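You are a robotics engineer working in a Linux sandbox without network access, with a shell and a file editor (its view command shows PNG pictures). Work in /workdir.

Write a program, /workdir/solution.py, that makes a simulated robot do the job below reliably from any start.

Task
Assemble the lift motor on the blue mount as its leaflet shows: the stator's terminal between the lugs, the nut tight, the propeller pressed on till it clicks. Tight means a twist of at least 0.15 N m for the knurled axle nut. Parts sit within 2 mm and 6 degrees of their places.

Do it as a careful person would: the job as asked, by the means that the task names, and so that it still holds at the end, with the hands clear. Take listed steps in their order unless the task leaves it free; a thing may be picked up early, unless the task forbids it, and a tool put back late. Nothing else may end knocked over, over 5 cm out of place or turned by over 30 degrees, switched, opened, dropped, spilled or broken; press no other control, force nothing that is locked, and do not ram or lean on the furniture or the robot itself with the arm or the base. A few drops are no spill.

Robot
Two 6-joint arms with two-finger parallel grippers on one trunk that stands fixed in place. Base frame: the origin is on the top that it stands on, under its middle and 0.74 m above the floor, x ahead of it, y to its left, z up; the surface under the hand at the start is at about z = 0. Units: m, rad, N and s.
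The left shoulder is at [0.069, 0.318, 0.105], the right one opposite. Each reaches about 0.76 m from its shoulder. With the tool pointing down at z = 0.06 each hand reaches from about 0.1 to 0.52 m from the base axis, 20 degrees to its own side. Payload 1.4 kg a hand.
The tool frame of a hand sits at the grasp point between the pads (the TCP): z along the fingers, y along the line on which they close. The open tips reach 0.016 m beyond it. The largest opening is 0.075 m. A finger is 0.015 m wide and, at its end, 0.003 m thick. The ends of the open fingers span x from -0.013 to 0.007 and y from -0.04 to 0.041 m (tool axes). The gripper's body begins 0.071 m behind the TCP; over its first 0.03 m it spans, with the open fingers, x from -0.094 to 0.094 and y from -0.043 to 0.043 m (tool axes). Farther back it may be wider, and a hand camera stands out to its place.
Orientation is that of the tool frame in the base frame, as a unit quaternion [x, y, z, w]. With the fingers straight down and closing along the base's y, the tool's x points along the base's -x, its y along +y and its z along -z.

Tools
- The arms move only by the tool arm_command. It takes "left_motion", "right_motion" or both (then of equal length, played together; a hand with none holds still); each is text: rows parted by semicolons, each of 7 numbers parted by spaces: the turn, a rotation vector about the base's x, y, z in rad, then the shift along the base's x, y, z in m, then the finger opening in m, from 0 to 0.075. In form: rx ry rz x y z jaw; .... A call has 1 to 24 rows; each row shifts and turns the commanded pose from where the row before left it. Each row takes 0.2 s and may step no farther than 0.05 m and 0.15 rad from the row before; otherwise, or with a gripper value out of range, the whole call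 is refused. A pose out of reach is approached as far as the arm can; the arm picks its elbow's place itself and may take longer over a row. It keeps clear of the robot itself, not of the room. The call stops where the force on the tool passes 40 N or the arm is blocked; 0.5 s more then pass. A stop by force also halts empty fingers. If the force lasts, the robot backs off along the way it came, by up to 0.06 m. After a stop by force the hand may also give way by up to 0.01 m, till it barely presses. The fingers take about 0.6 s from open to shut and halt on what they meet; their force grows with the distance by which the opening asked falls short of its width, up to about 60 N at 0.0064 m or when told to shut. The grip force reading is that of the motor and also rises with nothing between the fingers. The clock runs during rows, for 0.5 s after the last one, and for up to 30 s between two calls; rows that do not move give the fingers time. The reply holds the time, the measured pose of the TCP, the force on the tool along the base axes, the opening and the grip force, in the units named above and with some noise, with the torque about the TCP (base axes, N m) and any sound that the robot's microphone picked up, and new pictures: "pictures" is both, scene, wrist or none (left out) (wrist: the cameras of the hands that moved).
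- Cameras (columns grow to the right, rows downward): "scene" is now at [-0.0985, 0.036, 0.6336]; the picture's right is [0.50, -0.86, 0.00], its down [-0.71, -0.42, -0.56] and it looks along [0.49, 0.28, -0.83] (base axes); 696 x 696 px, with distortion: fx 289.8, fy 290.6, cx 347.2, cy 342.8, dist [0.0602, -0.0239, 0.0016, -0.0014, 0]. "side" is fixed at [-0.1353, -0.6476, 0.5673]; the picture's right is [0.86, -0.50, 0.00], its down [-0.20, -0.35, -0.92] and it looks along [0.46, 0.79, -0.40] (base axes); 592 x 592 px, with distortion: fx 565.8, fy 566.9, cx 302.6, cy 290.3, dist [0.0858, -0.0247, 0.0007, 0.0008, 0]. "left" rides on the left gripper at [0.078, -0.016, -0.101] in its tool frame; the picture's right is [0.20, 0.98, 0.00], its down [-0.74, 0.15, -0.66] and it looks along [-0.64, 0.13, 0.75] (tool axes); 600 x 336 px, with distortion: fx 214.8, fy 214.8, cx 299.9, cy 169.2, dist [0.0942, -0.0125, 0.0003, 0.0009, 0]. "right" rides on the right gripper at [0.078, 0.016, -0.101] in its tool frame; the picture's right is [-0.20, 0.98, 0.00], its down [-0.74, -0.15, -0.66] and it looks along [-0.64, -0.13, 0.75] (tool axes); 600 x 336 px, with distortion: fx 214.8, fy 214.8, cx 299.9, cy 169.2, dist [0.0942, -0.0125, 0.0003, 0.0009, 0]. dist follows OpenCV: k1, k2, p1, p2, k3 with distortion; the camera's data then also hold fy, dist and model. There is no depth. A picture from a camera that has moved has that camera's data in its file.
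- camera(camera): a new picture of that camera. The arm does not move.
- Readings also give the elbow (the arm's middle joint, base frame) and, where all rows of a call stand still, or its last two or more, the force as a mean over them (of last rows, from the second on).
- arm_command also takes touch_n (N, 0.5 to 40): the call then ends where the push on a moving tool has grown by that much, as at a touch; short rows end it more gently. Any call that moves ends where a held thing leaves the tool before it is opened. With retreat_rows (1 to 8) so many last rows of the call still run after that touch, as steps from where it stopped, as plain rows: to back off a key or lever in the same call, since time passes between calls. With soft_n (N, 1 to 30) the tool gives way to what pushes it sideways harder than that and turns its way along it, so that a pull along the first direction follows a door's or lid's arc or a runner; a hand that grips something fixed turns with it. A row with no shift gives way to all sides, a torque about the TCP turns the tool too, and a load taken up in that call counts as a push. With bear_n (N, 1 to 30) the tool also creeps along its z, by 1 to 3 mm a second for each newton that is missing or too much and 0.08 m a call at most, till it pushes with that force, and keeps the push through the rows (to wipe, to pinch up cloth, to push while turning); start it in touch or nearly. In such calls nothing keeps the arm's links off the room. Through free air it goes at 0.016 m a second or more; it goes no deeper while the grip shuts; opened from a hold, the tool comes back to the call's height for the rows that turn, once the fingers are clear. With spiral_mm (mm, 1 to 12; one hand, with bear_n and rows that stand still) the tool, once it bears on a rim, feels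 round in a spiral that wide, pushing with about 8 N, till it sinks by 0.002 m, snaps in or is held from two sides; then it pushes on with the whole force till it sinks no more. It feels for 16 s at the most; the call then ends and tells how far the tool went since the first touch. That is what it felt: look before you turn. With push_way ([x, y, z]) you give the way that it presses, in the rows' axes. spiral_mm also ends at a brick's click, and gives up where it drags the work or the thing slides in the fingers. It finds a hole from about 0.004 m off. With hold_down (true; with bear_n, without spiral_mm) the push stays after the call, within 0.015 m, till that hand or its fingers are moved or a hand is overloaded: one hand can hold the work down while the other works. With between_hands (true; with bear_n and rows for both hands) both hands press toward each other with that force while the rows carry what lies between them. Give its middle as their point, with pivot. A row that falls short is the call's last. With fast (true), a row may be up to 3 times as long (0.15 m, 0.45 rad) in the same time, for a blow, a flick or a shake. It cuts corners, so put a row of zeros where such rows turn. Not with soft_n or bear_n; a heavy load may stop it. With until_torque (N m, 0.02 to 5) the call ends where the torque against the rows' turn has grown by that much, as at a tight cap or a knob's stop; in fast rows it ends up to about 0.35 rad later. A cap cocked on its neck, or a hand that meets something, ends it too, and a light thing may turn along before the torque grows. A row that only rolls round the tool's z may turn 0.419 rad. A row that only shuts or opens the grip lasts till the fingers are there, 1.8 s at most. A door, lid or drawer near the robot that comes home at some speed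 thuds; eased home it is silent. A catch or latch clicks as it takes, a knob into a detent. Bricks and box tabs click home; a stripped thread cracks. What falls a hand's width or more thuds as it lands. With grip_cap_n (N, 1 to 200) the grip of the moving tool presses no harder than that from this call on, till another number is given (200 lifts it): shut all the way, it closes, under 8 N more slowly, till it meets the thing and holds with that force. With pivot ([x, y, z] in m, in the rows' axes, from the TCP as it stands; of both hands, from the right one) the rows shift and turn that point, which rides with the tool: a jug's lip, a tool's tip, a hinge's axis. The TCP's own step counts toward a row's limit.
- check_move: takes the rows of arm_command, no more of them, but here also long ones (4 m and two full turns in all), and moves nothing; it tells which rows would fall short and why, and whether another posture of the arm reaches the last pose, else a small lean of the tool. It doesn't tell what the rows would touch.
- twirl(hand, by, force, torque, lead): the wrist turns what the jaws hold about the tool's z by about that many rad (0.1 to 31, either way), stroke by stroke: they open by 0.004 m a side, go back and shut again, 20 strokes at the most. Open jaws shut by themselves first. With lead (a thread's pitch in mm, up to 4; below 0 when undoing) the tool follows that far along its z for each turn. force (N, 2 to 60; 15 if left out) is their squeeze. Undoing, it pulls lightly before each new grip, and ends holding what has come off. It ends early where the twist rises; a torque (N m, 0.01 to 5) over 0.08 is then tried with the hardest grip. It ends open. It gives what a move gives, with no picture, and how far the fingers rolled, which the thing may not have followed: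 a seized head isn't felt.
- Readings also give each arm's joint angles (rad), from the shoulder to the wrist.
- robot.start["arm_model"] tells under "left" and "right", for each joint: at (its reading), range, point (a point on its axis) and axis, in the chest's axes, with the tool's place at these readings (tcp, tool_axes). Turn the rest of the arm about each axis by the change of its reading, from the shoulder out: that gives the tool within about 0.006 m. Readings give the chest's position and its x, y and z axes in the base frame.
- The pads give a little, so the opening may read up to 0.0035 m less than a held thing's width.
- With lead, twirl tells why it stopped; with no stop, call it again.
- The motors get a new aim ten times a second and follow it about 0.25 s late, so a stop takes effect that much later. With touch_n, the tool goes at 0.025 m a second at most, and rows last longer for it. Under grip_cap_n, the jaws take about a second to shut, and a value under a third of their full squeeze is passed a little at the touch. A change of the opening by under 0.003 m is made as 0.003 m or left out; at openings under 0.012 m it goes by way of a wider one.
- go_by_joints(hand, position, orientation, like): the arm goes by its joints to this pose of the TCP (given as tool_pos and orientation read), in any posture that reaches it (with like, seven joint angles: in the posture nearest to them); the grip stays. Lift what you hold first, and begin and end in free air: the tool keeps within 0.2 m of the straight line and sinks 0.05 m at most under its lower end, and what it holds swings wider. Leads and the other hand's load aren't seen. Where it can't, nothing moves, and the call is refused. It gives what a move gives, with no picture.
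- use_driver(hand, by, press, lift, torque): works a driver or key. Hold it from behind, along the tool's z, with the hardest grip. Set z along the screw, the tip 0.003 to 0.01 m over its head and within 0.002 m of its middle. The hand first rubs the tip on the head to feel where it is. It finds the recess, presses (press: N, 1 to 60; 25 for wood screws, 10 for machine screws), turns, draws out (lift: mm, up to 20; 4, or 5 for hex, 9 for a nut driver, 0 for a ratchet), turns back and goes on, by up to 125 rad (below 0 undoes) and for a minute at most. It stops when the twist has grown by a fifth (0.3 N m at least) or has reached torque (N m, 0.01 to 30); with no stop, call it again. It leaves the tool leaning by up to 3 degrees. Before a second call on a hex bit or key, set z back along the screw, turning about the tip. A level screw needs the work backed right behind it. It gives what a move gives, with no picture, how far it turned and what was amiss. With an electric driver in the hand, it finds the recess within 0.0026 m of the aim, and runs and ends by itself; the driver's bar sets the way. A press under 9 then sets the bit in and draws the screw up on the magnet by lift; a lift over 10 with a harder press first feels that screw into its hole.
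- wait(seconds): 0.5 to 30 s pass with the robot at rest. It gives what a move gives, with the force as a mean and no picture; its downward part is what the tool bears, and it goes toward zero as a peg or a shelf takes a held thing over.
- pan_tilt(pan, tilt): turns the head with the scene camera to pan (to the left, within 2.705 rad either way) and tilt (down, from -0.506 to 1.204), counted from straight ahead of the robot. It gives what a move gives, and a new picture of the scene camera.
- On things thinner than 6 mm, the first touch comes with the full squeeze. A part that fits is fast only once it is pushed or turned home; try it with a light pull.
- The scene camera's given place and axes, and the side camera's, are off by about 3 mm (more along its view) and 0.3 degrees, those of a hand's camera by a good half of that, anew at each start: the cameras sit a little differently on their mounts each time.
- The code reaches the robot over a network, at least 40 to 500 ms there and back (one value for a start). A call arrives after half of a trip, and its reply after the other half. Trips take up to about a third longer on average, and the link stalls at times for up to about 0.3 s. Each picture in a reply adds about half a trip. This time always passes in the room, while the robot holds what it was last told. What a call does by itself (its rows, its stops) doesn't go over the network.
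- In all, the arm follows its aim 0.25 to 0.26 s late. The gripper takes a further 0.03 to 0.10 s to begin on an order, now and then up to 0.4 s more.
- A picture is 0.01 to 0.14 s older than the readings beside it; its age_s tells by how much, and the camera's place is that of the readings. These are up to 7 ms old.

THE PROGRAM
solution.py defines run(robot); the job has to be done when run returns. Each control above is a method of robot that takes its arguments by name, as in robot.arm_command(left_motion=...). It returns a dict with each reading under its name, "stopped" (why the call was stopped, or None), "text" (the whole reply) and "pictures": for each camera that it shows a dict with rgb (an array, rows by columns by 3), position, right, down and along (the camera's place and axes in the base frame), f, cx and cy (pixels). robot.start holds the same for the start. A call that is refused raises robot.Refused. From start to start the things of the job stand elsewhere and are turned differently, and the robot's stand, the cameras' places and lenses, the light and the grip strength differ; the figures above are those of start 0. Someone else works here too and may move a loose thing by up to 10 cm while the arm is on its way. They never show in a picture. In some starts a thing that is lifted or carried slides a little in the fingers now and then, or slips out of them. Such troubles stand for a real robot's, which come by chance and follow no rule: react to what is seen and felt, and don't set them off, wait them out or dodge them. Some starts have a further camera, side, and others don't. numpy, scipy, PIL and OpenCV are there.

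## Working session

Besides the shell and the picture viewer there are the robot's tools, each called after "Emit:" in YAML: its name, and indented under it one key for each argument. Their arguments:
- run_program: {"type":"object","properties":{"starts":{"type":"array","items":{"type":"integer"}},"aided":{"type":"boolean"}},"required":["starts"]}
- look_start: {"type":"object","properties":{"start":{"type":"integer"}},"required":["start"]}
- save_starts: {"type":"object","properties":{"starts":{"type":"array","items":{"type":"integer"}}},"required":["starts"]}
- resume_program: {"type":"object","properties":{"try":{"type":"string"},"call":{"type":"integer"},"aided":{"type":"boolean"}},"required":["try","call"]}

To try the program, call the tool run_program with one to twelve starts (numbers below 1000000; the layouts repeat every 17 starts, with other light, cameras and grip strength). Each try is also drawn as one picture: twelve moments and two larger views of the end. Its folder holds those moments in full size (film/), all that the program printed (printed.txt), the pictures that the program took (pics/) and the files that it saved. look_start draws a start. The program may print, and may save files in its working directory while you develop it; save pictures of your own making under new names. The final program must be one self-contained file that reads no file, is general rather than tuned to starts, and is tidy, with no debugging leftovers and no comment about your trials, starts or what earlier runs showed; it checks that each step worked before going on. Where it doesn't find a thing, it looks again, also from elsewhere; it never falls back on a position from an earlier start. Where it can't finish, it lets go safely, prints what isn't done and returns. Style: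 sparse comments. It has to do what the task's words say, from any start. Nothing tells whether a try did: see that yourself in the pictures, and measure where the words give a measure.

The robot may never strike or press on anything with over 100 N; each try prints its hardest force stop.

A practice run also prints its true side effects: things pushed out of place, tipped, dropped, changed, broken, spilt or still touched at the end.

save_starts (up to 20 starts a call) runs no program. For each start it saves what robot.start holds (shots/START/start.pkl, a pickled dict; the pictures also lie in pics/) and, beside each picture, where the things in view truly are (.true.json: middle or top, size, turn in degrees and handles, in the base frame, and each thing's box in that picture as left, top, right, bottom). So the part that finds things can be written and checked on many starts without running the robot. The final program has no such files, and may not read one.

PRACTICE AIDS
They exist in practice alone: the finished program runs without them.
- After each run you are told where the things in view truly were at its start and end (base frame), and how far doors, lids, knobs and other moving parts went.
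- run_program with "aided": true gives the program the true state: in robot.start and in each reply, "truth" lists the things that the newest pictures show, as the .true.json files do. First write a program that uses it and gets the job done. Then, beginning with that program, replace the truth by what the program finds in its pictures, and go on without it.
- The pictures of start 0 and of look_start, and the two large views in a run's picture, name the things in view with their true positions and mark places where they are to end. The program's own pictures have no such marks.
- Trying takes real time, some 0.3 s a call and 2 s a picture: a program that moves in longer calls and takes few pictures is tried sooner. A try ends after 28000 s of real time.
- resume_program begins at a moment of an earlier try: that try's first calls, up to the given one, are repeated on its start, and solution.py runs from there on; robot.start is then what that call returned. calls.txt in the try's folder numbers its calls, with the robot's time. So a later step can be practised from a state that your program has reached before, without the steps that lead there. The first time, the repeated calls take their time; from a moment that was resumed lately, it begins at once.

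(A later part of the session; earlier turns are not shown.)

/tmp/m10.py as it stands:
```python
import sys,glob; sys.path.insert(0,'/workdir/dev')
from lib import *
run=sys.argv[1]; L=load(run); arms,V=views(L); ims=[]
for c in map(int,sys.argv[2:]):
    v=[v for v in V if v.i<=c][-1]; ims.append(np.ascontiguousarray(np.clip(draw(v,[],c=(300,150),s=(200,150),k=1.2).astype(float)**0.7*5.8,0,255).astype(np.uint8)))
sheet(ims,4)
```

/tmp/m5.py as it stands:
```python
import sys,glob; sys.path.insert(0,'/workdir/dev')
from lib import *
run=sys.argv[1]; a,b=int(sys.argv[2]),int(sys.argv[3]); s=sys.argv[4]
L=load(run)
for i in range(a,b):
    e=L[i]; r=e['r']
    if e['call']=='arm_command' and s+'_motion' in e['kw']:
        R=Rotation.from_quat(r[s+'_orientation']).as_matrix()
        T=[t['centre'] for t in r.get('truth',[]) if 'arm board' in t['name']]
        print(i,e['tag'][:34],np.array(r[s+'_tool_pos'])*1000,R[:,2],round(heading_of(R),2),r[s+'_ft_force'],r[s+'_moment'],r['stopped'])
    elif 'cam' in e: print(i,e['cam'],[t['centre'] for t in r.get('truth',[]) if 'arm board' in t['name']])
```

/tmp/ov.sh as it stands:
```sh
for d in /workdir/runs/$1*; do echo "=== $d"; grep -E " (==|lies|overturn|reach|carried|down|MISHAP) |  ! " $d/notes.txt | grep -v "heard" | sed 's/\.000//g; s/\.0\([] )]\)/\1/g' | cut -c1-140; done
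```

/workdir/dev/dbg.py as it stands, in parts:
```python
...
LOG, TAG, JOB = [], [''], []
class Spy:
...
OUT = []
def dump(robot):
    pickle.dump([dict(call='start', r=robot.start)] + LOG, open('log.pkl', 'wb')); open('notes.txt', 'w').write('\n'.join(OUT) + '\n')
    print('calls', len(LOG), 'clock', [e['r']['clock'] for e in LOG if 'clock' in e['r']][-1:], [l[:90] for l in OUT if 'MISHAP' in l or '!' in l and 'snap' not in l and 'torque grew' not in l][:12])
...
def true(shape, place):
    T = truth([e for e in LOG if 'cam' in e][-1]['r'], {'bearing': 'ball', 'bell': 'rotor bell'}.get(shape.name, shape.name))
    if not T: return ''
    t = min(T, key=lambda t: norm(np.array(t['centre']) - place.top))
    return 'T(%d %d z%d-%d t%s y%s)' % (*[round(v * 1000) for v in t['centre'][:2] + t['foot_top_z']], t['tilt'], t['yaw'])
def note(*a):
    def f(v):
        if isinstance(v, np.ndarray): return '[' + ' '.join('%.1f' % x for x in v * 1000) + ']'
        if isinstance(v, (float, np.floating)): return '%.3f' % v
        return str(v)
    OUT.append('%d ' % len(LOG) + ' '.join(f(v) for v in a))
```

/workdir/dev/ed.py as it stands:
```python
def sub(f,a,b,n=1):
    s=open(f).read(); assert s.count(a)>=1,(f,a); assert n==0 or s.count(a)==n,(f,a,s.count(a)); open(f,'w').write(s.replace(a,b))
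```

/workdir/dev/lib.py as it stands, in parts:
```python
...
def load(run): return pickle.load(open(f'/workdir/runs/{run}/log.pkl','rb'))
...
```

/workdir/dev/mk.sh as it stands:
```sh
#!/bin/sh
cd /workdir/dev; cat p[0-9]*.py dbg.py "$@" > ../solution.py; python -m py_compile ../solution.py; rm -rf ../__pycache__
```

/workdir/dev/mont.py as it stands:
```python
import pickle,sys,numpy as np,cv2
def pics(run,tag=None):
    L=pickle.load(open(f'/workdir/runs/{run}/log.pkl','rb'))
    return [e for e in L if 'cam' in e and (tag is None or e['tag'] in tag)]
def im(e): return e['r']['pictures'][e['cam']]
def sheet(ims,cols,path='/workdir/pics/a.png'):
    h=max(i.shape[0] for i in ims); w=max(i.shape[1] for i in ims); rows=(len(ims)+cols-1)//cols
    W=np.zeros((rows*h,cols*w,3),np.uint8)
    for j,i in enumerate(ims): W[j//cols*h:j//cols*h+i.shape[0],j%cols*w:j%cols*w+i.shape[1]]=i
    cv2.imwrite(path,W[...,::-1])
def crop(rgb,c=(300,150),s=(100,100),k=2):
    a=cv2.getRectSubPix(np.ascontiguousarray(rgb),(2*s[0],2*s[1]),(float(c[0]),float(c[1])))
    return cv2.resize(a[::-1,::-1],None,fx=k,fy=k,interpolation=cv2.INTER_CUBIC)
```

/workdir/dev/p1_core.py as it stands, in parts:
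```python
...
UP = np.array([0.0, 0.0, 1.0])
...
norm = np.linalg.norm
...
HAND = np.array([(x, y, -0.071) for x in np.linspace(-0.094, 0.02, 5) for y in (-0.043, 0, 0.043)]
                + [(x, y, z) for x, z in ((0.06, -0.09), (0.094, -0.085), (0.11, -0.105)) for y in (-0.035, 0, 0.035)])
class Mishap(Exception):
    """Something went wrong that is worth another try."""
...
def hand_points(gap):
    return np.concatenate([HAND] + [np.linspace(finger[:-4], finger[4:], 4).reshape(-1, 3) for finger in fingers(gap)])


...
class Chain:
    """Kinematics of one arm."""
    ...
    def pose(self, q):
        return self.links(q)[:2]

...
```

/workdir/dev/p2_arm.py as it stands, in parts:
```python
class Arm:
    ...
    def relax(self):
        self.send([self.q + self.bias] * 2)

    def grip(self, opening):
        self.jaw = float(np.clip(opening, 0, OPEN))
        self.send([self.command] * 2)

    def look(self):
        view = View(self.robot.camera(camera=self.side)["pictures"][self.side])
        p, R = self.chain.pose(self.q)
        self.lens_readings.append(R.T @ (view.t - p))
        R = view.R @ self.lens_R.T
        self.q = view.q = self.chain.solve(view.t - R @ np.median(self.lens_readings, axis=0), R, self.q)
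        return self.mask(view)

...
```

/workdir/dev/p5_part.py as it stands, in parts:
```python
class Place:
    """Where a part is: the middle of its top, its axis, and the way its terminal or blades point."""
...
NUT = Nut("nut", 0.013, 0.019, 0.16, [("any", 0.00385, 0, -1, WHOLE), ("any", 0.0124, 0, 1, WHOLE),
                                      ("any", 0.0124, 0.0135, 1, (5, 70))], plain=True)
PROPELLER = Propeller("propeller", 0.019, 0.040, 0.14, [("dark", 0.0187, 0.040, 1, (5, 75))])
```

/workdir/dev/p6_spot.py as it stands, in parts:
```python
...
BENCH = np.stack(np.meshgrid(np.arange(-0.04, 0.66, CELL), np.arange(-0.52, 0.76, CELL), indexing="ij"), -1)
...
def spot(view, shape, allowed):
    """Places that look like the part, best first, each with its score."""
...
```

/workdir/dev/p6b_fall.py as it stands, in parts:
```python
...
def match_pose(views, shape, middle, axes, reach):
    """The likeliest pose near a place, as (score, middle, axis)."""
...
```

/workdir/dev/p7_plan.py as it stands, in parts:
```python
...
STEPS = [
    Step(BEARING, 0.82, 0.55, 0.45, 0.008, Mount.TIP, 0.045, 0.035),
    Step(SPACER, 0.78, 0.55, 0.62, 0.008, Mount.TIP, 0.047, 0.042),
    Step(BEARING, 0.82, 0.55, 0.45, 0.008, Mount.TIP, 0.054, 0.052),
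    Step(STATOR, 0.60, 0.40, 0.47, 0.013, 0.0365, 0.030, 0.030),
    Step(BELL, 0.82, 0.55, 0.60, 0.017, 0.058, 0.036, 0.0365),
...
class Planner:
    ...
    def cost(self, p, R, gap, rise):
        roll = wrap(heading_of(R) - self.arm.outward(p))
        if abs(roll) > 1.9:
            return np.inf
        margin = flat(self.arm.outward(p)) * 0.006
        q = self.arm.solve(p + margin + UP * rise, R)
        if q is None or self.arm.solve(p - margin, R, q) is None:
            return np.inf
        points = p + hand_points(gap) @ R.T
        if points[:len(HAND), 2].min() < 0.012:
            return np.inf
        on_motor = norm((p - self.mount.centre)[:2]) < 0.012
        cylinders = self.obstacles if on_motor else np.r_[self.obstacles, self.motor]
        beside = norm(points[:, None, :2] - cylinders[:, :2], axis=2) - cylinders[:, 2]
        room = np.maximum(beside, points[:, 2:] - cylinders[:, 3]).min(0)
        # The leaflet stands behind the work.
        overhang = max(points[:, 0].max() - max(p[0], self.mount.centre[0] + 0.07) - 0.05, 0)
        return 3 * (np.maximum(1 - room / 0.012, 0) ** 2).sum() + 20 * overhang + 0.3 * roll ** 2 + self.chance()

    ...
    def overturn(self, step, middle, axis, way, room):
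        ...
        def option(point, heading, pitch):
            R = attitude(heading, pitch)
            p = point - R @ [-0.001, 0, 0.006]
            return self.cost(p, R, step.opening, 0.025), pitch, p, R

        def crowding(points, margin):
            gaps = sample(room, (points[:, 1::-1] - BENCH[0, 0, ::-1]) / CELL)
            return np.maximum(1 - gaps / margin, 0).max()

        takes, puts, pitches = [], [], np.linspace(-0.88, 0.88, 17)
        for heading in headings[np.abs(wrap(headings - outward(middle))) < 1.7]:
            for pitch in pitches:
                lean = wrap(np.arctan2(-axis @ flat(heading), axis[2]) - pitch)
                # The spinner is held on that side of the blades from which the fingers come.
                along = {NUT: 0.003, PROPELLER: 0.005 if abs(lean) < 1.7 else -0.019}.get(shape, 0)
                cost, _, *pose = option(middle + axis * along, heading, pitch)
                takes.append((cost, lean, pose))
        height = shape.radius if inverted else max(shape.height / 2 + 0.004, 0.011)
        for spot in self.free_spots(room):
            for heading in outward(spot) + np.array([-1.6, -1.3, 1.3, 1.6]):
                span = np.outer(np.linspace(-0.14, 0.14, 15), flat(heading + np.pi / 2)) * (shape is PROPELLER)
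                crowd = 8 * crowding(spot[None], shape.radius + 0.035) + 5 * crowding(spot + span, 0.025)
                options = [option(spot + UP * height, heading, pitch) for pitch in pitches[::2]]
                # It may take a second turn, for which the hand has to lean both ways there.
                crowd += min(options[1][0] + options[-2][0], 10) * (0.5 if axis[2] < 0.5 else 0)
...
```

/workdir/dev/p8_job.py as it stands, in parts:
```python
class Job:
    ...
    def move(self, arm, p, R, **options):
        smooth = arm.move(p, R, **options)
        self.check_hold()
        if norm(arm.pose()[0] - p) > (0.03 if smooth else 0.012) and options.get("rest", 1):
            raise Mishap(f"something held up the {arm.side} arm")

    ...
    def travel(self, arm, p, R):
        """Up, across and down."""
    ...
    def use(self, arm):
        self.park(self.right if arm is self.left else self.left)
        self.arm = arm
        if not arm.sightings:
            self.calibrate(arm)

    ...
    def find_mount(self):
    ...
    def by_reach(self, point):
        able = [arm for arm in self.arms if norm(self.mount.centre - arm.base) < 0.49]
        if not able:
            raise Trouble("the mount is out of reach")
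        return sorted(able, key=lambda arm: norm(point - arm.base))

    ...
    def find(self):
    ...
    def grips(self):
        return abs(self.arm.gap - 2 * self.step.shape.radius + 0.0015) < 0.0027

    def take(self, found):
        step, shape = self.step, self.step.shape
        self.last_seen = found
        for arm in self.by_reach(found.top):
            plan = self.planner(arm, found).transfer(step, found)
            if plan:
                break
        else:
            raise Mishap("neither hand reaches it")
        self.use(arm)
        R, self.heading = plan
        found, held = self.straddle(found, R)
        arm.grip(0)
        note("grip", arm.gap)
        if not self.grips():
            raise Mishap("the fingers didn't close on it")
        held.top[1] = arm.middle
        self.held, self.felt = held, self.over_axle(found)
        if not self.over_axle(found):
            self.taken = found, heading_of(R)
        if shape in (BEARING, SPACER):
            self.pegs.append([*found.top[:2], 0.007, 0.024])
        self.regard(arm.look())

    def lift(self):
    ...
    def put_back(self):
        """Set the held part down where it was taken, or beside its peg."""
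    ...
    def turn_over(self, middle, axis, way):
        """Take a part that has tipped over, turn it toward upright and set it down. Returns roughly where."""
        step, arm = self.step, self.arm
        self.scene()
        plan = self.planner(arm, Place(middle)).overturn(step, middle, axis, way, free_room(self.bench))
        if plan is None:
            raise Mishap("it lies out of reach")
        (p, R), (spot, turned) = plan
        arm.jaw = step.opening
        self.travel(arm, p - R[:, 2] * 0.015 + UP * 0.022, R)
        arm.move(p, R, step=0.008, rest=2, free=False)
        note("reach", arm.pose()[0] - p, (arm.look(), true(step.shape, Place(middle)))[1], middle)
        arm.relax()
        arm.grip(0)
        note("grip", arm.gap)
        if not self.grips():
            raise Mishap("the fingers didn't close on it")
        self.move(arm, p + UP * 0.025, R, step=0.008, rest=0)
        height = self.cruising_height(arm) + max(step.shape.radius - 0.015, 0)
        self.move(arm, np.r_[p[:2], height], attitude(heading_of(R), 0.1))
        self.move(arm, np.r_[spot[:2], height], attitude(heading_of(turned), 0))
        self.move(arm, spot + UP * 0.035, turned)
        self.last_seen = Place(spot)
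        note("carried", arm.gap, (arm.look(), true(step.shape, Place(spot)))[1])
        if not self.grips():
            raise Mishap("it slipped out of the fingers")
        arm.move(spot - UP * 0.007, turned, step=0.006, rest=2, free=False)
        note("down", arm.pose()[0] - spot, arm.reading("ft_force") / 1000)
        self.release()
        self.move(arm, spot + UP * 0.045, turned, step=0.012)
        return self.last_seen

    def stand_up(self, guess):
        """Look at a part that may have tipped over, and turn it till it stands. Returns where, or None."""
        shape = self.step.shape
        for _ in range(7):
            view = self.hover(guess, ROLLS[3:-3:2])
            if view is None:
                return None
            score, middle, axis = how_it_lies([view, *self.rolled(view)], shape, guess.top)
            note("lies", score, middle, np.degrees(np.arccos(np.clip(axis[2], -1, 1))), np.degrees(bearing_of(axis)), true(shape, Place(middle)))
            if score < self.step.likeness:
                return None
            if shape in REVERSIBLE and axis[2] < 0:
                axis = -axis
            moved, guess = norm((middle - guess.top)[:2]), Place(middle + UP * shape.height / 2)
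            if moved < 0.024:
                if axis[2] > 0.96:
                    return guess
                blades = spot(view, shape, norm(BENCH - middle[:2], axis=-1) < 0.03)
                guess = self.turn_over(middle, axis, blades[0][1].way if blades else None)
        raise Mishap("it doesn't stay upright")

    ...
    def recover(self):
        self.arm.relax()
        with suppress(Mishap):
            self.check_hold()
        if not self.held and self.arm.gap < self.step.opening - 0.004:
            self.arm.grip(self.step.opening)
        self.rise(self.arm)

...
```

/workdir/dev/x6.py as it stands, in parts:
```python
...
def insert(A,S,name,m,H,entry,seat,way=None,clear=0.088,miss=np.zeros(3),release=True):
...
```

View /workdir/pics/a.png

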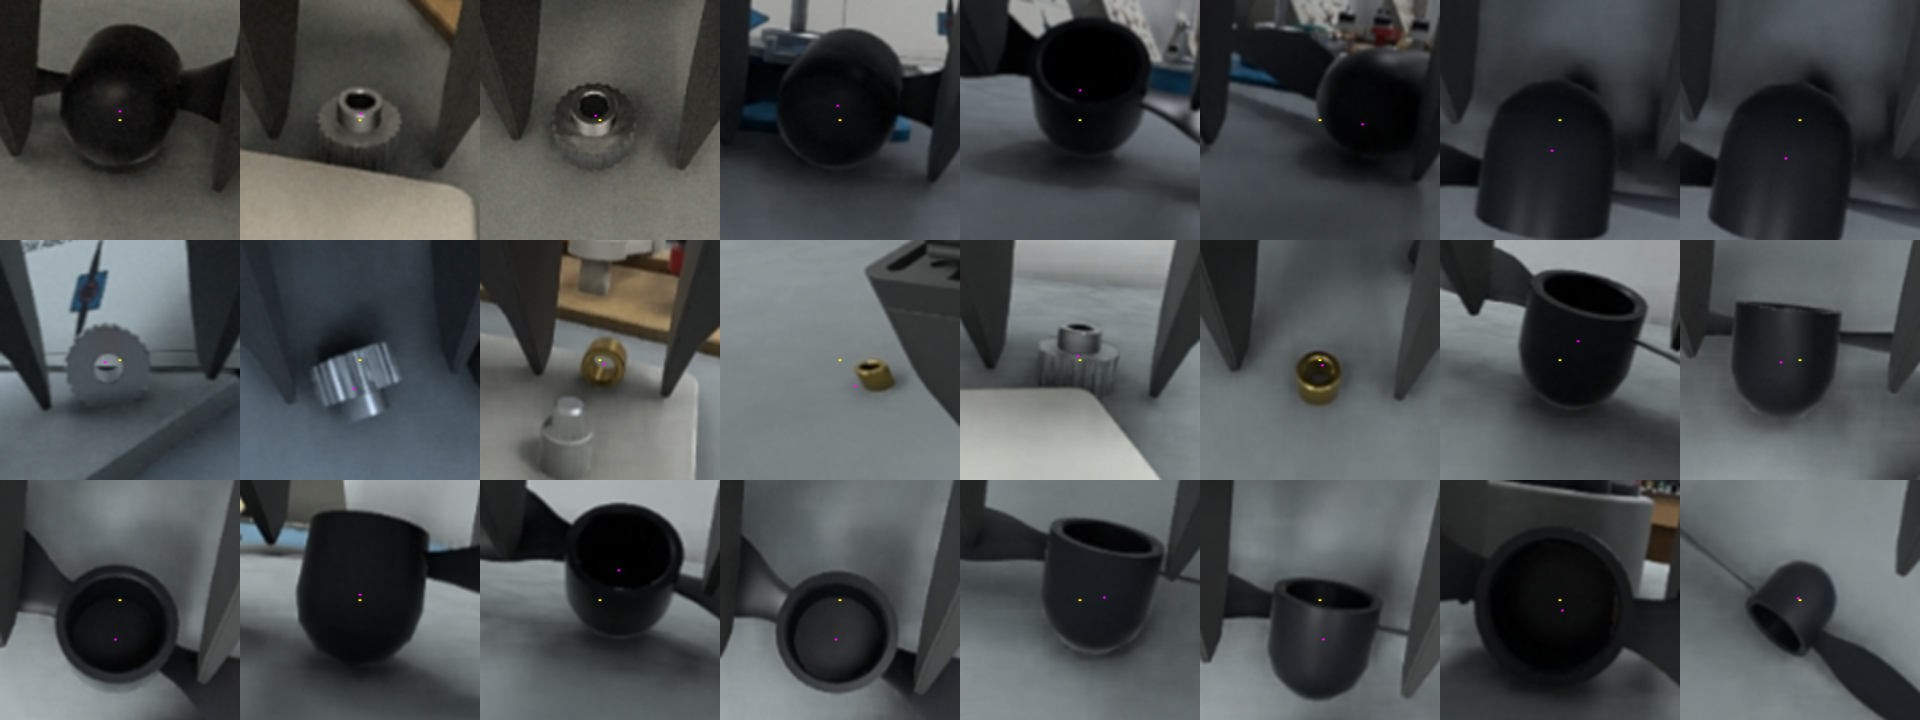

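```bash
cd /workdir/dev; python - <<'E'
from ed import sub
sub('p8_job.py','''        self.travel(arm, p - R[:, 2] * 0.015 + UP * 0.022, R)
        arm.move(p, R, step=0.008, rest=2, free=False)
        note("reach", arm.pose()[0] - p, (arm.look(), true(step.shape, Place(middle)))[1], middle)
        arm.relax()
        arm.grip(0)
        note("grip", arm.gap)
        if not self.grips():
''','''        self.travel(arm, p - R[:, 2] * 0.015 + UP * 0.022, R)
        # The arm's errors are different when the hand leans far.
        view = arm.look()
        score, seen, _ = match_pose([view], step.shape, middle, [axis], 0.018)
        if score > 0.7 * step.likeness:
            ray = (middle - view.t) / norm(middle - view.t)
            p = p + np.cross(ray, np.cross(seen - middle, ray))
        note("again", score, p - plan[0][0])
        arm.move(p, R, step=0.008, rest=2, free=False)
        note("reach", arm.pose()[0] - p, (arm.look(), true(step.shape, Place(middle)))[1], middle)
        arm.relax()
        arm.grip(0)
        note("grip", arm.gap)
        if arm.gap < 1.4 * step.shape.radius:
''')
sub('p8_job.py','''        if not self.grips():
            raise Mishap("it slipped out of the fingers")
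        arm.move(spot''','''        if arm.gap < step.shape.radius:
            raise Mishap("it slipped out of the fingers")
        arm.move(spot''')
sub('p8_job.py','score, middle, axis = how_it_lies','score, middle, axis, way = how_it_lies')
sub('p8_job.py','''                blades = spot(view, shape, norm(BENCH - middle[:2], axis=-1) < 0.03)
                guess = self.turn_over(middle, axis, blades[0][1].way if blades else None)''','''                guess = self.turn_over(middle, axis, way)''')
sub('p7_plan.py','PROPELLER: 0.005 if','PROPELLER: 0.003 if')
E
cat > e15.py <<'E'
def run(robot):
    global how_it_lies
    robot = Spy(robot); job = Job(robot); JOB[:] = [job]; res = []; real = how_it_lies
    try:
        job.find_mount()
        for arm in job.by_reach(job.mount.centre): job.use(arm)
        for k in WHICH:
            step = STEPS[k]; job.done = STEPS[:k]; job.last_seen = None; job.tries = 0
            job.before.setdefault(step.shape, job.bench)
            note('==', step.shape.name, 'flip')
            try:
                found = job.find(); job.fallen.add(step.shape); job.last_seen = found; count = [0]
                def fake(*a):
                    s, m, axis, way = real(*a); count[0] += 1
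                    return (s, m, UP, way) if count[0] > 3 or axis[2] < -0.6 else (s, m, -axis, way)
                how_it_lies = fake
                job.stand_up(found)
            except Mishap as m: note('MISHAP', m); job.recover()
            how_it_lies = real; n0 = len(LOG)
            for job.tries in range(6):
                note('==', step.shape.name, job.tries)
                try:
                    if job.tries: job.recover()
                    job.take(job.find()); job.lift(); job.put_back(); break
                except Mishap as m: note('MISHAP', m)
            else:
                res.append((step.shape.name[:4], 'FAIL')); job.recover(); continue
            res.append((step.shape.name[:4], job.tries, sum('overturn' in l and int(l.split()[0]) > n0 for l in OUT), len(LOG) - n0))
    finally:
        dump(robot); print(res)
WHICH = (4, 6)
E
sed -i 's/lies|overturn|reach/lies|overturn|again|grip|reach/' /tmp/ov.sh; ./mk.sh e15.py
```

```text
(no output)
```

Emit:
run_program:
  starts: [68,69]
  aided: true

```text
start 68: the program ran to its end; ended at 470 s after 269 calls; force stops 0; side effects: none; picture: runs/028_start68/film.png
truly, at the start (base frame, m): ball bearing middle [0.211, 0.18, 0.022], turned 98.0 degrees; ball bearing middle [0.27, 0.188, 0.022], turned 98.0 degrees; brass bearing spacer middle [0.218, 0.126, 0.023], turned 98.0 degrees; copper-wound stator middle [0.3, 0.125, 0.019], turned 79.0 degrees; rotor bell middle [0.188, 0.401, 0.014], turned 139.0 degrees; knurled axle nut middle [0.396, 0.115, 0.018], turned 98.0 degrees; spinner propeller middle [0.303, 0.545, 0.02], turned -76.0 degrees; quadcopter hub plate middle [0.325, -0.37, 0.024], turned -90.0 degrees; quadcopter leaflet middle [0.596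, -0.37, 0.133], turned -90.0 degrees; white motor arm middle [0.38, -0.07, 0.039], turned 90.0 degrees; arm board middle [0.347, -0.07, 0.009], turned -90.0 degrees; top plate middle [0.462, -0.07, 0.023], turned 0.0 degrees; red motor arm middle [0.324, -0.07, 0.039], turned 90.0 degrees; white motor arm middle [0.268, -0.07, 0.039], turned 90.0 degrees; red motor arm middle [0.212, -0.07, 0.039], turned 90.0 degrees; flight controller middle [0.412, -0.615, 0.016], turned -90.0 degrees
truly, at the end (base frame, m): ball bearing middle [0.211, 0.18, 0.022], turned 98.0 degrees; ball bearing middle [0.27, 0.188, 0.022], turned 98.0 degrees; brass bearing spacer middle [0.218, 0.126, 0.023], turned 98.0 degrees; copper-wound stator middle [0.3, 0.125, 0.019], turned 79.0 degrees; rotor bell middle [0.163, 0.613, 0.014], turned 98.0 degrees; knurled axle nut middle [0.396, 0.115, 0.018], turned 98.0 degrees; spinner propeller middle [0.331, 0.518, 0.02], turned 123.0 degrees; quadcopter hub plate middle [0.325, -0.37, 0.024], turned -90.0 degrees; lift motor leaflet middle [0.604, 0.416, 0.133], turned -90.0 degrees; quadcopter leaflet middle [0.596, -0.37, 0.133], turned -90.0 degrees; clip-in battery middle [0.472, -0.612, 0.021], turned -90.0 degrees; green push-on propeller middle [0.307, -0.675, 0.022], turned 0.0 degrees; orange push-on propeller middle [0.357, -0.675, 0.022], turned 0.0 degrees; green push-on propeller middle [0.257, -0.675, 0.022], turned 0.0 degrees; propeller board middle [0.347, -0.675, 0.014], turned -90.0 degrees; orange push-on propeller middle [0.207, -0.675, 0.022], turned 0.0 degrees
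calls 269 clock [470.2] ["215 MISHAP the fingers didn't close on it"]
[('bell', 0, 2, 87), ('prop', 0, 1, 51)]

start 69: the program ran to its end; ended at 521 s after 274 calls; force stops 0; side effects: none; picture: runs/028_start69/film.png
truly, at the start (base frame, m): ball bearing middle [0.235, -0.082, 0.022], turned 69.0 degrees; ball bearing middle [0.292, -0.103, 0.022], turned 69.0 degrees; brass bearing spacer middle [0.216, -0.134, 0.023], turned 69.0 degrees; copper-wound stator middle [0.28, -0.181, 0.019], turned -111.0 degrees; rotor bell middle [0.434, -0.067, 0.014], turned -126.0 degrees; knurled axle nut middle [0.363, -0.202, 0.018], turned -50.0 degrees; spinner propeller middle [0.348, 0.217, 0.02], turned 49.0 degrees; red motor arm middle [0.374, -0.37, 0.039], turned 90.0 degrees; white motor arm middle [0.43, -0.37, 0.039], turned 90.0 degrees; white motor arm middle [0.318, -0.37, 0.039], turned 90.0 degrees; arm board middle [0.397, -0.37, 0.009], turned -90.0 degrees; top plate middle [0.512, -0.37, 0.023], turned 0.0 degrees; red motor arm middle [0.262, -0.37, 0.039], turned 90.0 degrees; motor parts board middle [0.304, -0.156, 0.012], turned -111.0 degrees; lift motor leaflet middle [0.612, 0.005, 0.133], turned -92.0 degrees; quadcopter hub plate middle [0.375, -0.67, 0.024], turned -90.0 degrees
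truly, at the end (base frame, m): ball bearing middle [0.235, -0.082, 0.022], turned 69.0 degrees; ball bearing middle [0.292, -0.103, 0.022], turned 69.0 degrees; brass bearing spacer middle [0.216, -0.134, 0.023], turned 69.0 degrees; copper-wound stator middle [0.28, -0.181, 0.019], turned -111.0 degrees; rotor bell middle [0.227, 0.154, 0.014], turned -103.0 degrees; knurled axle nut middle [0.363, -0.202, 0.018], turned -50.0 degrees; spinner propeller middle [0.346, 0.304, 0.02], turned 93.0 degrees; white motor arm middle [0.318, -0.37, 0.039], turned 90.0 degrees; red motor arm middle [0.262, -0.37, 0.039], turned 90.0 degrees; red motor arm middle [0.374, -0.37, 0.039], turned 90.0 degrees; arm board middle [0.397, -0.37, 0.009], turned -90.0 degrees; white motor arm middle [0.43, -0.37, 0.039], turned 90.0 degrees; top plate middle [0.512, -0.37, 0.023], turned 0.0 degrees; motor parts board middle [0.304, -0.156, 0.012], turned -111.0 degrees; quadcopter hub plate middle [0.375, -0.67, 0.024], turned -90.0 degrees; lift motor leaflet middle [0.612, 0.005, 0.133], turned -92.0 degrees
calls 274 clock [521.1] ["72 MISHAP the fingers didn't close on it", "   ! 198 arm_command ['stopped in row 7 (left hand): the held thing left the tool; the com", '199 MISHAP it slipped out of the fingers', "218 MISHAP the fingers didn't close on it"]
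[('bell', 1, 3, 94), ('prop', 1, 2, 72)]
```

```bash
sh /tmp/ov.sh 028
```

```text
=== /workdir/runs/028_start68
10 == bell flip
26 lies 0.842 [191.6 410.4 10] 180 -180 T(188 401 z0-28 t0 y139)
27 overturn left 10.649 [193.4 412.7 15.4] 0.200 -0.660 [154.7 622.2 32.1] -1.320 0.880
30 again 0.671 [-9.9 -6.4 1.3]
32 reach [-3.6 -1.9 7.3] T(188 401 z0-28 t0 y139) [191.6 410.4 10]
34 grip 0.057
39 carried 0.057 T(155 608 z38-97 t89 y88)
40 down [0.6 -3.6 -7] [0.7 -0.2 1.2]
50 lies 0.753 [163.3 624.7 30] 90 -0 T(158 615 z-3-61 t90 y88)
51 overturn left 3.003 [166.2 624.7 35.4] -1.250 -0.660 [155.5 622.1 22.1] -1.310 0.660
54 again 0.488 [-18.6 -2.1 1.4]
56 reach [-0.6 -2 0.3] T(158 615 z-3-61 t90 y88) [163.3 624.7 30]
58 grip 0.056
63 carried 0.056 T(154 613 z40-84 t165 y85)
64 down [1.3 -3.8 1.1] [-3.3 -1.1 9.5]
74 lies 0.808 [143.5 618.1 16] 0 0 T(139 610 z0-28 t180 y86)
74 == bell 0
82 lies 0.151 [204.1 522 10] 75.146 107.620 T(139 610 z0-28 t180 y86)
88 lies 0.178 [250.4 537.9 10] 75.103 100 T(139 610 z0-28 t180 y86)
94 lies 0.810 [143.5 618.1 16] 180 0 T(139 610 z0-28 t180 y86)
95 overturn left 11.218 [146.4 617.9 21.4] -1.390 -0.660 [154.7 622.2 32.1] -1.320 0.880
98 again 0.687 [-2.4 -0.2 0.1]
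100 reach [1.3 -1.4 6.7] T(139 610 z0-28 t180 y86) [143.5 618.1 16]
102 grip 0.058
107 carried 0.058 T(155 609 z23-87 t92 y90)
108 down [4.4 -4.1 5.1] [-1.2 -1.5 8.1]
118 lies 0.754 [164.6 614 30] 90 0 T(161 605 z-3-61 t90 y90)
119 overturn left 2.992 [167.5 614 35.4] -1.240 -0.660 [155.5 622.1 22.1] -1.310 0.660
122 again 0.786 [-3.3 -0.5 0.3]
124 reach [-0.4 -2.4 2.1] T(161 605 z-3-61 t90 y90) [164.6 614 30]
126 grip 0.057
131 carried 0.057 T(152 613 z30-72 t15 y97)
132 down [6.5 -2 3.6] [-2.3 -0.6 8.1]
142 lies 0.847 [167.5 624.1 16] 0 0 T(163 615 z0-28 t0 y98)
152 grip 0.057
161 == propeller flip
183 lies 0.757 [307.5 556.9 20] 180 -180 T(303 548 z0-40 t0 y-79)
184 overturn left 16.988 [308.4 551.7 42.1] 0.950 0.880 [381.5 462.8 24.4] 1.290 -0.660
187 again 0.666 [-0.5 -2.7 -6.5]
189 reach [-1.1 0.6 0.2] T(303 548 z0-40 t0 y-79) [307.5 556.9 20]
191 grip 0.037
196 carried 0.037 T(379 445 z22-70 t88 y-43)
197 down [-4 -5.4 8.4] [-4.6 0.3 6.4]
207 lies 0.706 [379.5 442.8 18] 90 -75 T(375 437 z-2-40 t90 y-170)
208 overturn left 14.007 [381.1 436.6 23] 1.430 0.440 [373.8 181.1 29.4] -1.290 -0.660
211 again 0.712 [-1.9 -3.8 -3.7]
213 reach [-4.8 -2.2 25.9] T(374 438 z-9-47 t90 y-171) [379.5 442.8 18]
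215 grip 0
215 MISHAP the fingers didn't close on it
218 == propeller 0
226 lies 0.747 [374 456 18] 90 105 T(370 447 z-9-47 t90 y-166)
227 overturn left 9.822 [372.5 461.7 23.4] 1.360 -0.660 [339.4 523.6 28.1] -1.610 0.660
230 again 0.786 [-0.5 -3.5 0.4]
232 reach [-1.1 -0.9 2.6] T(370 447 z-9-47 t90 y-164) [374 456 18]
234 grip 0.037
239 carried 0.037 T(338 517 z20-82 t14 y123)
240 down [-0.9 -2.2 5.2] [-0.3 1.8 7.8]
250 lies 0.754 [337.4 527.6 18] 0 0 T(333 518 z0-40 t0 y123)
260 grip 0.037
=== /workdir/runs/028_start69
19 == bell flip
30 lies 0.823 [435.3 -70.9 12] 180 -180 T(434 -67 z0-28 t0 y-126)
31 overturn right 13.519 [431.1 -72.4 16.1] -0.200 0.660 [195.3 33 34.4] 1.590 -0.660
34 again 0.669 [-4 0.9 -7.8]
36 reach [-3.2 -3.3 6.2] T(434 -67 z0-28 t0 y-126) [435.3 -70.9 12]
38 grip 0.056
43 carried 0.056 T(193 34 z6-92 t74 y47)
44 down [6.3 -2.7 10.1] [-2.3 -0.2 7.5]
56 lies 0.592 [157.3 57.9 4] 104.725 -4.763 T(140 58 z0-28 t180 y122)
56 == bell 0
64 lies 0.793 [143.4 60.7 12] 180 0 T(140 58 z0-28 t180 y122)
65 overturn left 12.472 [142.8 65.1 16.1] -0.200 0.660 [417.7 324.9 34.4] 1.590 -0.660
68 again 0.195 [0 0 0]
70 reach [-1.3 7.7 3.8] T(115 -27 z0-28 t180 y120) [143.4 60.7 12]
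72 grip 0
72 MISHAP the fingers didn't close on it
72 == bell 1
83 lies 0.799 [117.4 -32 10] 180 0 T(115 -27 z0-28 t180 y120)
84 overturn right 15.160 [120.6 -35.1 14.1] 1.010 0.660 [225.4 19.3 34.4] 1.590 -0.660
87 again 0.624 [-3.4 -0.3 3.7]
89 reach [-0.6 -0.5 -0.2] T(115 -27 z0-28 t180 y120) [117.4 -32 10]
91 grip 0.057
96 carried 0.057 T(228 19 z19-94 t105 y111)
97 down [4.8 -2 3.5] [-0.4 0.1 5.8]
109 lies 0.701 [227.8 27.8 28] 90 -27.448 T(228 27 z-3-61 t90 y63)
110 overturn left 6.718 [228.1 27.7 34.1] 0.540 -0.220 [233.8 166.1 22.1] -1.320 0.660
113 again 0.629 [-1.7 1.4 -0.7]
115 reach [-0.8 -0 -2.4] T(228 27 z-3-61 t90 y63) [227.8 27.8 28]
117 grip 0.057
122 carried 0.057 T(234 170 z27-90 t37 y-101)
123 down [-1.2 -5 2.9] [-0.6 3.8 10.1]
133 lies 0.833 [231 154.8 8] 0 0 T(229 153 z0-28 t0 y-103)
141 grip 0.057
150 == propeller flip
162 lies 0.723 [347.6 217.3 18] 180 -180 T(348 217 z0-40 t0 y49)
163 overturn left 16.166 [344.2 213.2 40.1] 1.170 0.880 [197.9 26 24.4] -1.290 -0.660
166 again 0.671 [1.8 -4.3 -6.6]
168 reach [0.5 -1.2 -0.8] T(348 217 z0-40 t0 y49) [347.6 217.3 18]
170 grip 0.037
176 carried 0.037 T(204 33 z15-67 t87 y-174)
177 down [4.2 4.9 8.8] [-0.6 -0.2 6.6]
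187 lies 0.746 [211.9 40 18] 90 45 T(209 38 z-9-47 t90 y133)
188 overturn left 7.075 [217.5 45.6 21.6] -1.340 0.770 [285.3 343.4 29.4] -1.290 -0.660
190 again 0.776 [0.6 2.2 -5.9]
192 reach [-1.8 -7.7 19.6] T(204 17 z-9-47 t90 y136) [211.9 40 18]
194 grip 0.034
   ! 198 arm_command ['stopped in row 7 (left hand): the held thing left the tool; the commanded pose is now the measured one']
199 carried 0 T(265 366 z-26-64 t133 y127)
199 MISHAP it slipped out of the fingers
202 == propeller 0
210 lies 0.735 [268 364 12] 140 -55 T(266 367 z-31-69 t133 y129)
211 overturn left 9.143 [262.7 371.6 31.9] -1.300 -0.660 [366 283.5 28.1] 1.610 0.660
214 again 0.731 [0.6 4.2 0.2]
216 reach [-11.5 7.4 16.2] T(259 375 z-8-46 t101 y126) [268 364 12]
218 grip 0
218 MISHAP the fingers didn't close on it
218 == propeller 1
229 lies 0.721 [256 368 14] 90 -60 T(256 372 z-9-47 t90 y-147)
230 overturn left 4.221 [258.9 362.9 19.4] -1.350 -0.660 [356 287.5 28.1] 1.620 0.660
233 again 0.700 [0.9 5.5 0.6]
235 reach [-10.3 7.1 17.5] T(245 383 z-9-47 t90 y27) [256 368 14]
237 grip 0.036
242 carried 0.036 T(352 306 z18-84 t12 y98)
243 down [-3.1 1.6 3.5] [0.4 -4.5 11.6]
253 lies 0.748 [350 303.5 16] 0 0 T(349 306 z0-40 t0 y94)
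265 grip 0.037
```

```bash
cd /workdir; python /tmp/m5.py 028_start69 230 237 left;  python /tmp/m5.py 028_start69 213 217 left; python /tmp/m5.py 028_start69 189 193 left; python /tmp/m5.py 028_start68 210 214 left; python /tmp/m5.py 028_start68 29 33 left; python - <<'E'
import sys; sys.path.insert(0,'/workdir/dev')
from lib import *
L=load('028_start69')
for i in (232,234,213,215): print(i,L[i]['cmd'][-1],np.array(L[i]['r']['left_joint angles'])[[0,1,3,4,5,6]])
print(Chain(L[0]['r'],'left').limits.T)
E
python /tmp/m10.py 028_start69 190 192 214 216 233 235
```

```text
230 scene [[0.397, -0.37, 0.009]]
231 propeller:travel<turn_over<stand_u [267.4 358.4 129. ] [-0.186  0.587 -0.788] -1.09 [0.0, 0.3, 0.9] [-0.03, 0.01, 0.06] None
232 propeller:travel<turn_over<stand_u [266.2 361.5  61.9] [-0.367  0.539 -0.758] -1.09 [-0.1, -1.5, 1.6] [0.08, 0.02, 0.0] None
233 left [[0.397, -0.37, 0.009]]
234 propeller:turn_over<stand_up<find< [254.7 377.7  43.2] [-0.409  0.584 -0.701] -1.11 [1.2, -2.6, 7.4] [-0.04, 0.23, 0.12] None
235 left [[0.397, -0.37, 0.009]]
236 propeller:relax<turn_over<stand_up [254.1 378.1  44.9] [-0.411  0.589 -0.695] -1.12 [-0.2, 0.4, 1.2] [-0.08, 0.0, 0.04] None
213 propeller:travel<turn_over<stand_u [270.4 367.4  71.3] [-0.419  0.508 -0.753] -1.0 [0.5, -1.0, 1.6] [0.1, 0.05, 0.03] None
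214 left [[0.397, -0.37, 0.009]]
215 propeller:turn_over<stand_up<find< [256.7 385.8  54.2] [-0.454  0.548 -0.703] -1.01 [-0.4, -1.2, 6.0] [-0.06, 0.0, 0.03] None
216 left [[0.397, -0.37, 0.009]]
189 propeller:travel<turn_over<stand_u [230.5  56.9  52.9] [-0.528 -0.468 -0.708] -2.39 [-3.2, 0.8, -1.6] [0.05, -0.04, 0.02] None
190 left [[0.397, -0.37, 0.009]]
191 propeller:turn_over<stand_up<<modu [223.3  41.5  34.5] [-0.534 -0.529 -0.66 ] -2.38 [2.7, 5.4, 14.1] [-0.39, -0.3, 0.07] None
192 left [[0.397, -0.37, 0.009]]
210 propeller:travel<turn_over<stand_u [376.7 424.7  55.7] [-0.108  0.42  -0.901] 1.83 [-0.3, -0.1, 1.2] [0.0, 0.04, -0.01] None
211 left [[0.347, -0.07, 0.009]]
212 propeller:turn_over<stand_up<<modu [371.  425.3  43.8] [-0.1    0.425 -0.9  ] 1.81 [-1.1, -3.3, 20.0] [-0.06, 0.13, 0.03] None
213 left [[0.347, -0.07, 0.009]]
29 bell:travel<turn_over<stand_up<<mo [191.8 416.1  45.1] [-0.376 -0.465 -0.802] 0.89 [-2.0, -1.7, 0.5] [-0.06, 0.03, -0.04] None
30 left []
31 bell:turn_over<stand_up<<module><_ [171.7 400.5  19.5] [-0.394 -0.475 -0.787] 0.88 [1.5, 0.3, 7.6] [0.73, -0.17, -0.21] None
32 left []
232 [ 0.215  0.378  2.016  1.326  2.021 -0.781] [ 0.208  0.347  2.009  1.34   2.039 -0.784]
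234 [ 0.171  0.429  2.101  1.17   2.065 -0.824] [ 0.18   0.405  2.087  1.276  2.096 -0.824]
213 [ 0.152  0.393  1.94   1.401  2.01  -0.757] [ 0.157  0.38   1.929  1.414  2.023 -0.747]
215 [ 0.115  0.435  2.032  1.248  2.051 -0.794] [ 0.119  0.412  2.021  1.342  2.082 -0.78 ]
[[-2.583 -1.536  0.035 -1.536  0.035 -2.059]
 [ 3.019  2.059  3.054  1.536  3.107  2.059]]
```

View /workdir/pics/a.png

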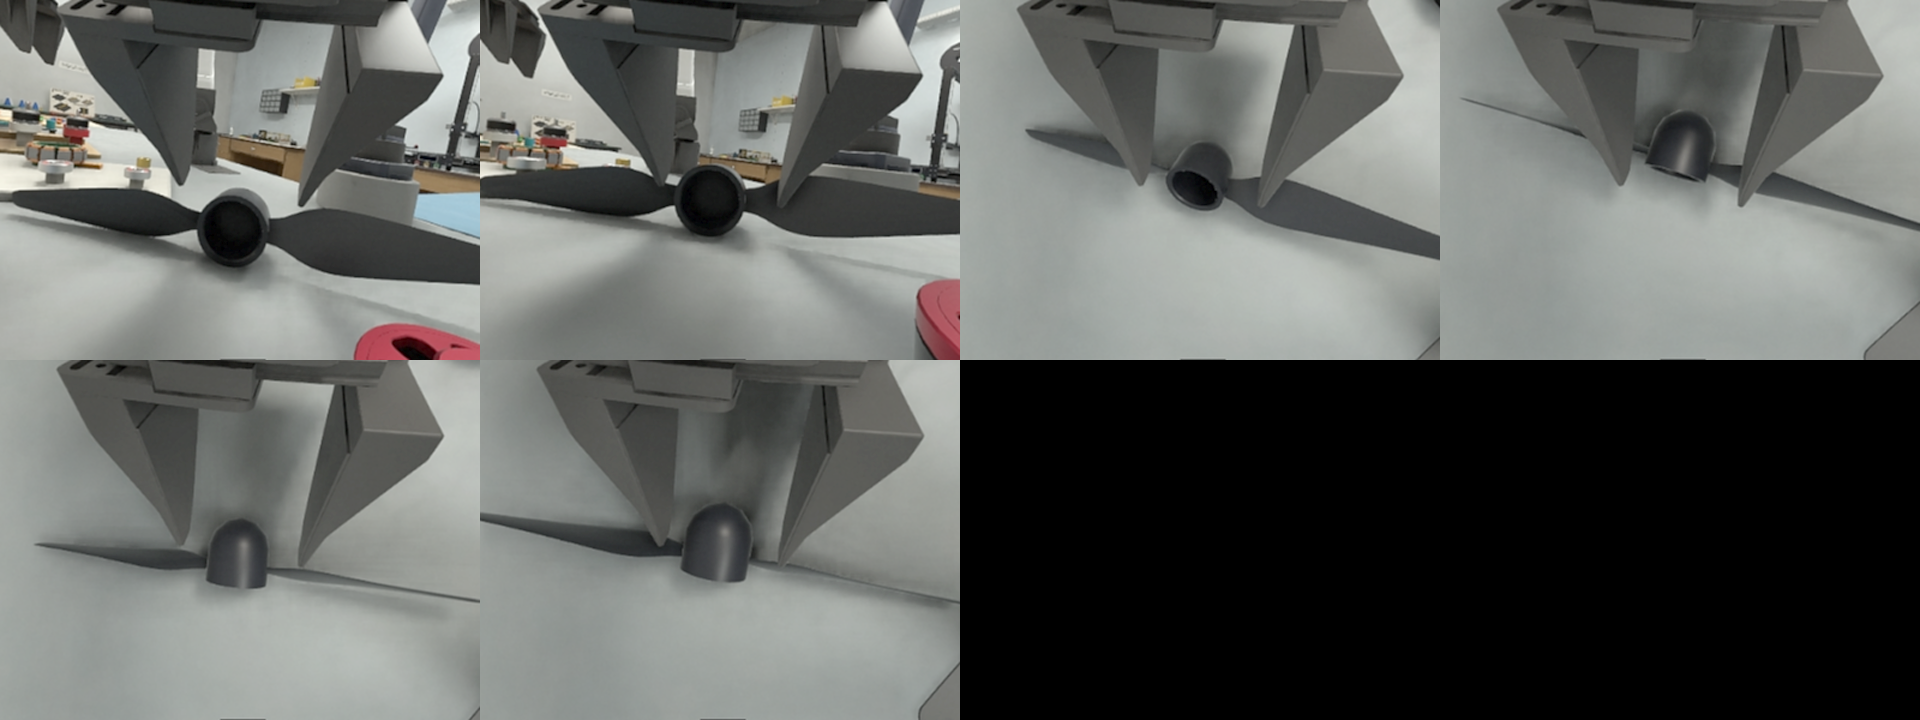

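```bash
cd /workdir/dev; python - <<'E'
from ed import sub
sub('p7_plan.py','''        points = p + hand_points(gap) @ R.T
        if points[:len(HAND), 2].min() < 0.012:
            return np.inf
''','''        hand = hand_points(gap)
        points = p + hand @ R.T
        if points[hand[:, 2] < -0.03, 2].min() < 0.01:
            return np.inf
''')
sub('p7_plan.py','''                # The spinner is held on that side of the blades from which the fingers come.
                along = {NUT: 0.003, PROPELLER: 0.003 if abs(lean) < 1.7 else -0.019}.get(shape, 0)
                cost, _, *pose = option(middle + axis * along, heading, pitch)
                takes.append((cost, lean, pose))''','''                # The spinner is held on that side of the blades from which the fingers come.
                along = {NUT: 0.003, PROPELLER: 0.005 if abs(lean) < 1.7 else -0.019}.get(shape, 0)
                cost, _, *pose = option(middle + axis * along, heading, pitch)
                takes.append((cost + 6 * (shape is PROPELLER and 1.45 < abs(lean) < 2.4), lean, pose))''')
sub('p8_job.py','''        arm.jaw = step.opening
        self.travel(arm, p - R''','''        arm.jaw = step.opening - 0.011 * (step.shape is PROPELLER)
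        self.travel(arm, p - R''')
E
sed -i 's/^WHICH = .*/WHICH = (6, 5, 1)/' e15.py; sed -i 's/^WHICH = .*/WHICH = (0, 1, 6); ROUNDS = 3/' e14.py; ./mk.sh e14.py
```

```text
(no output)
```

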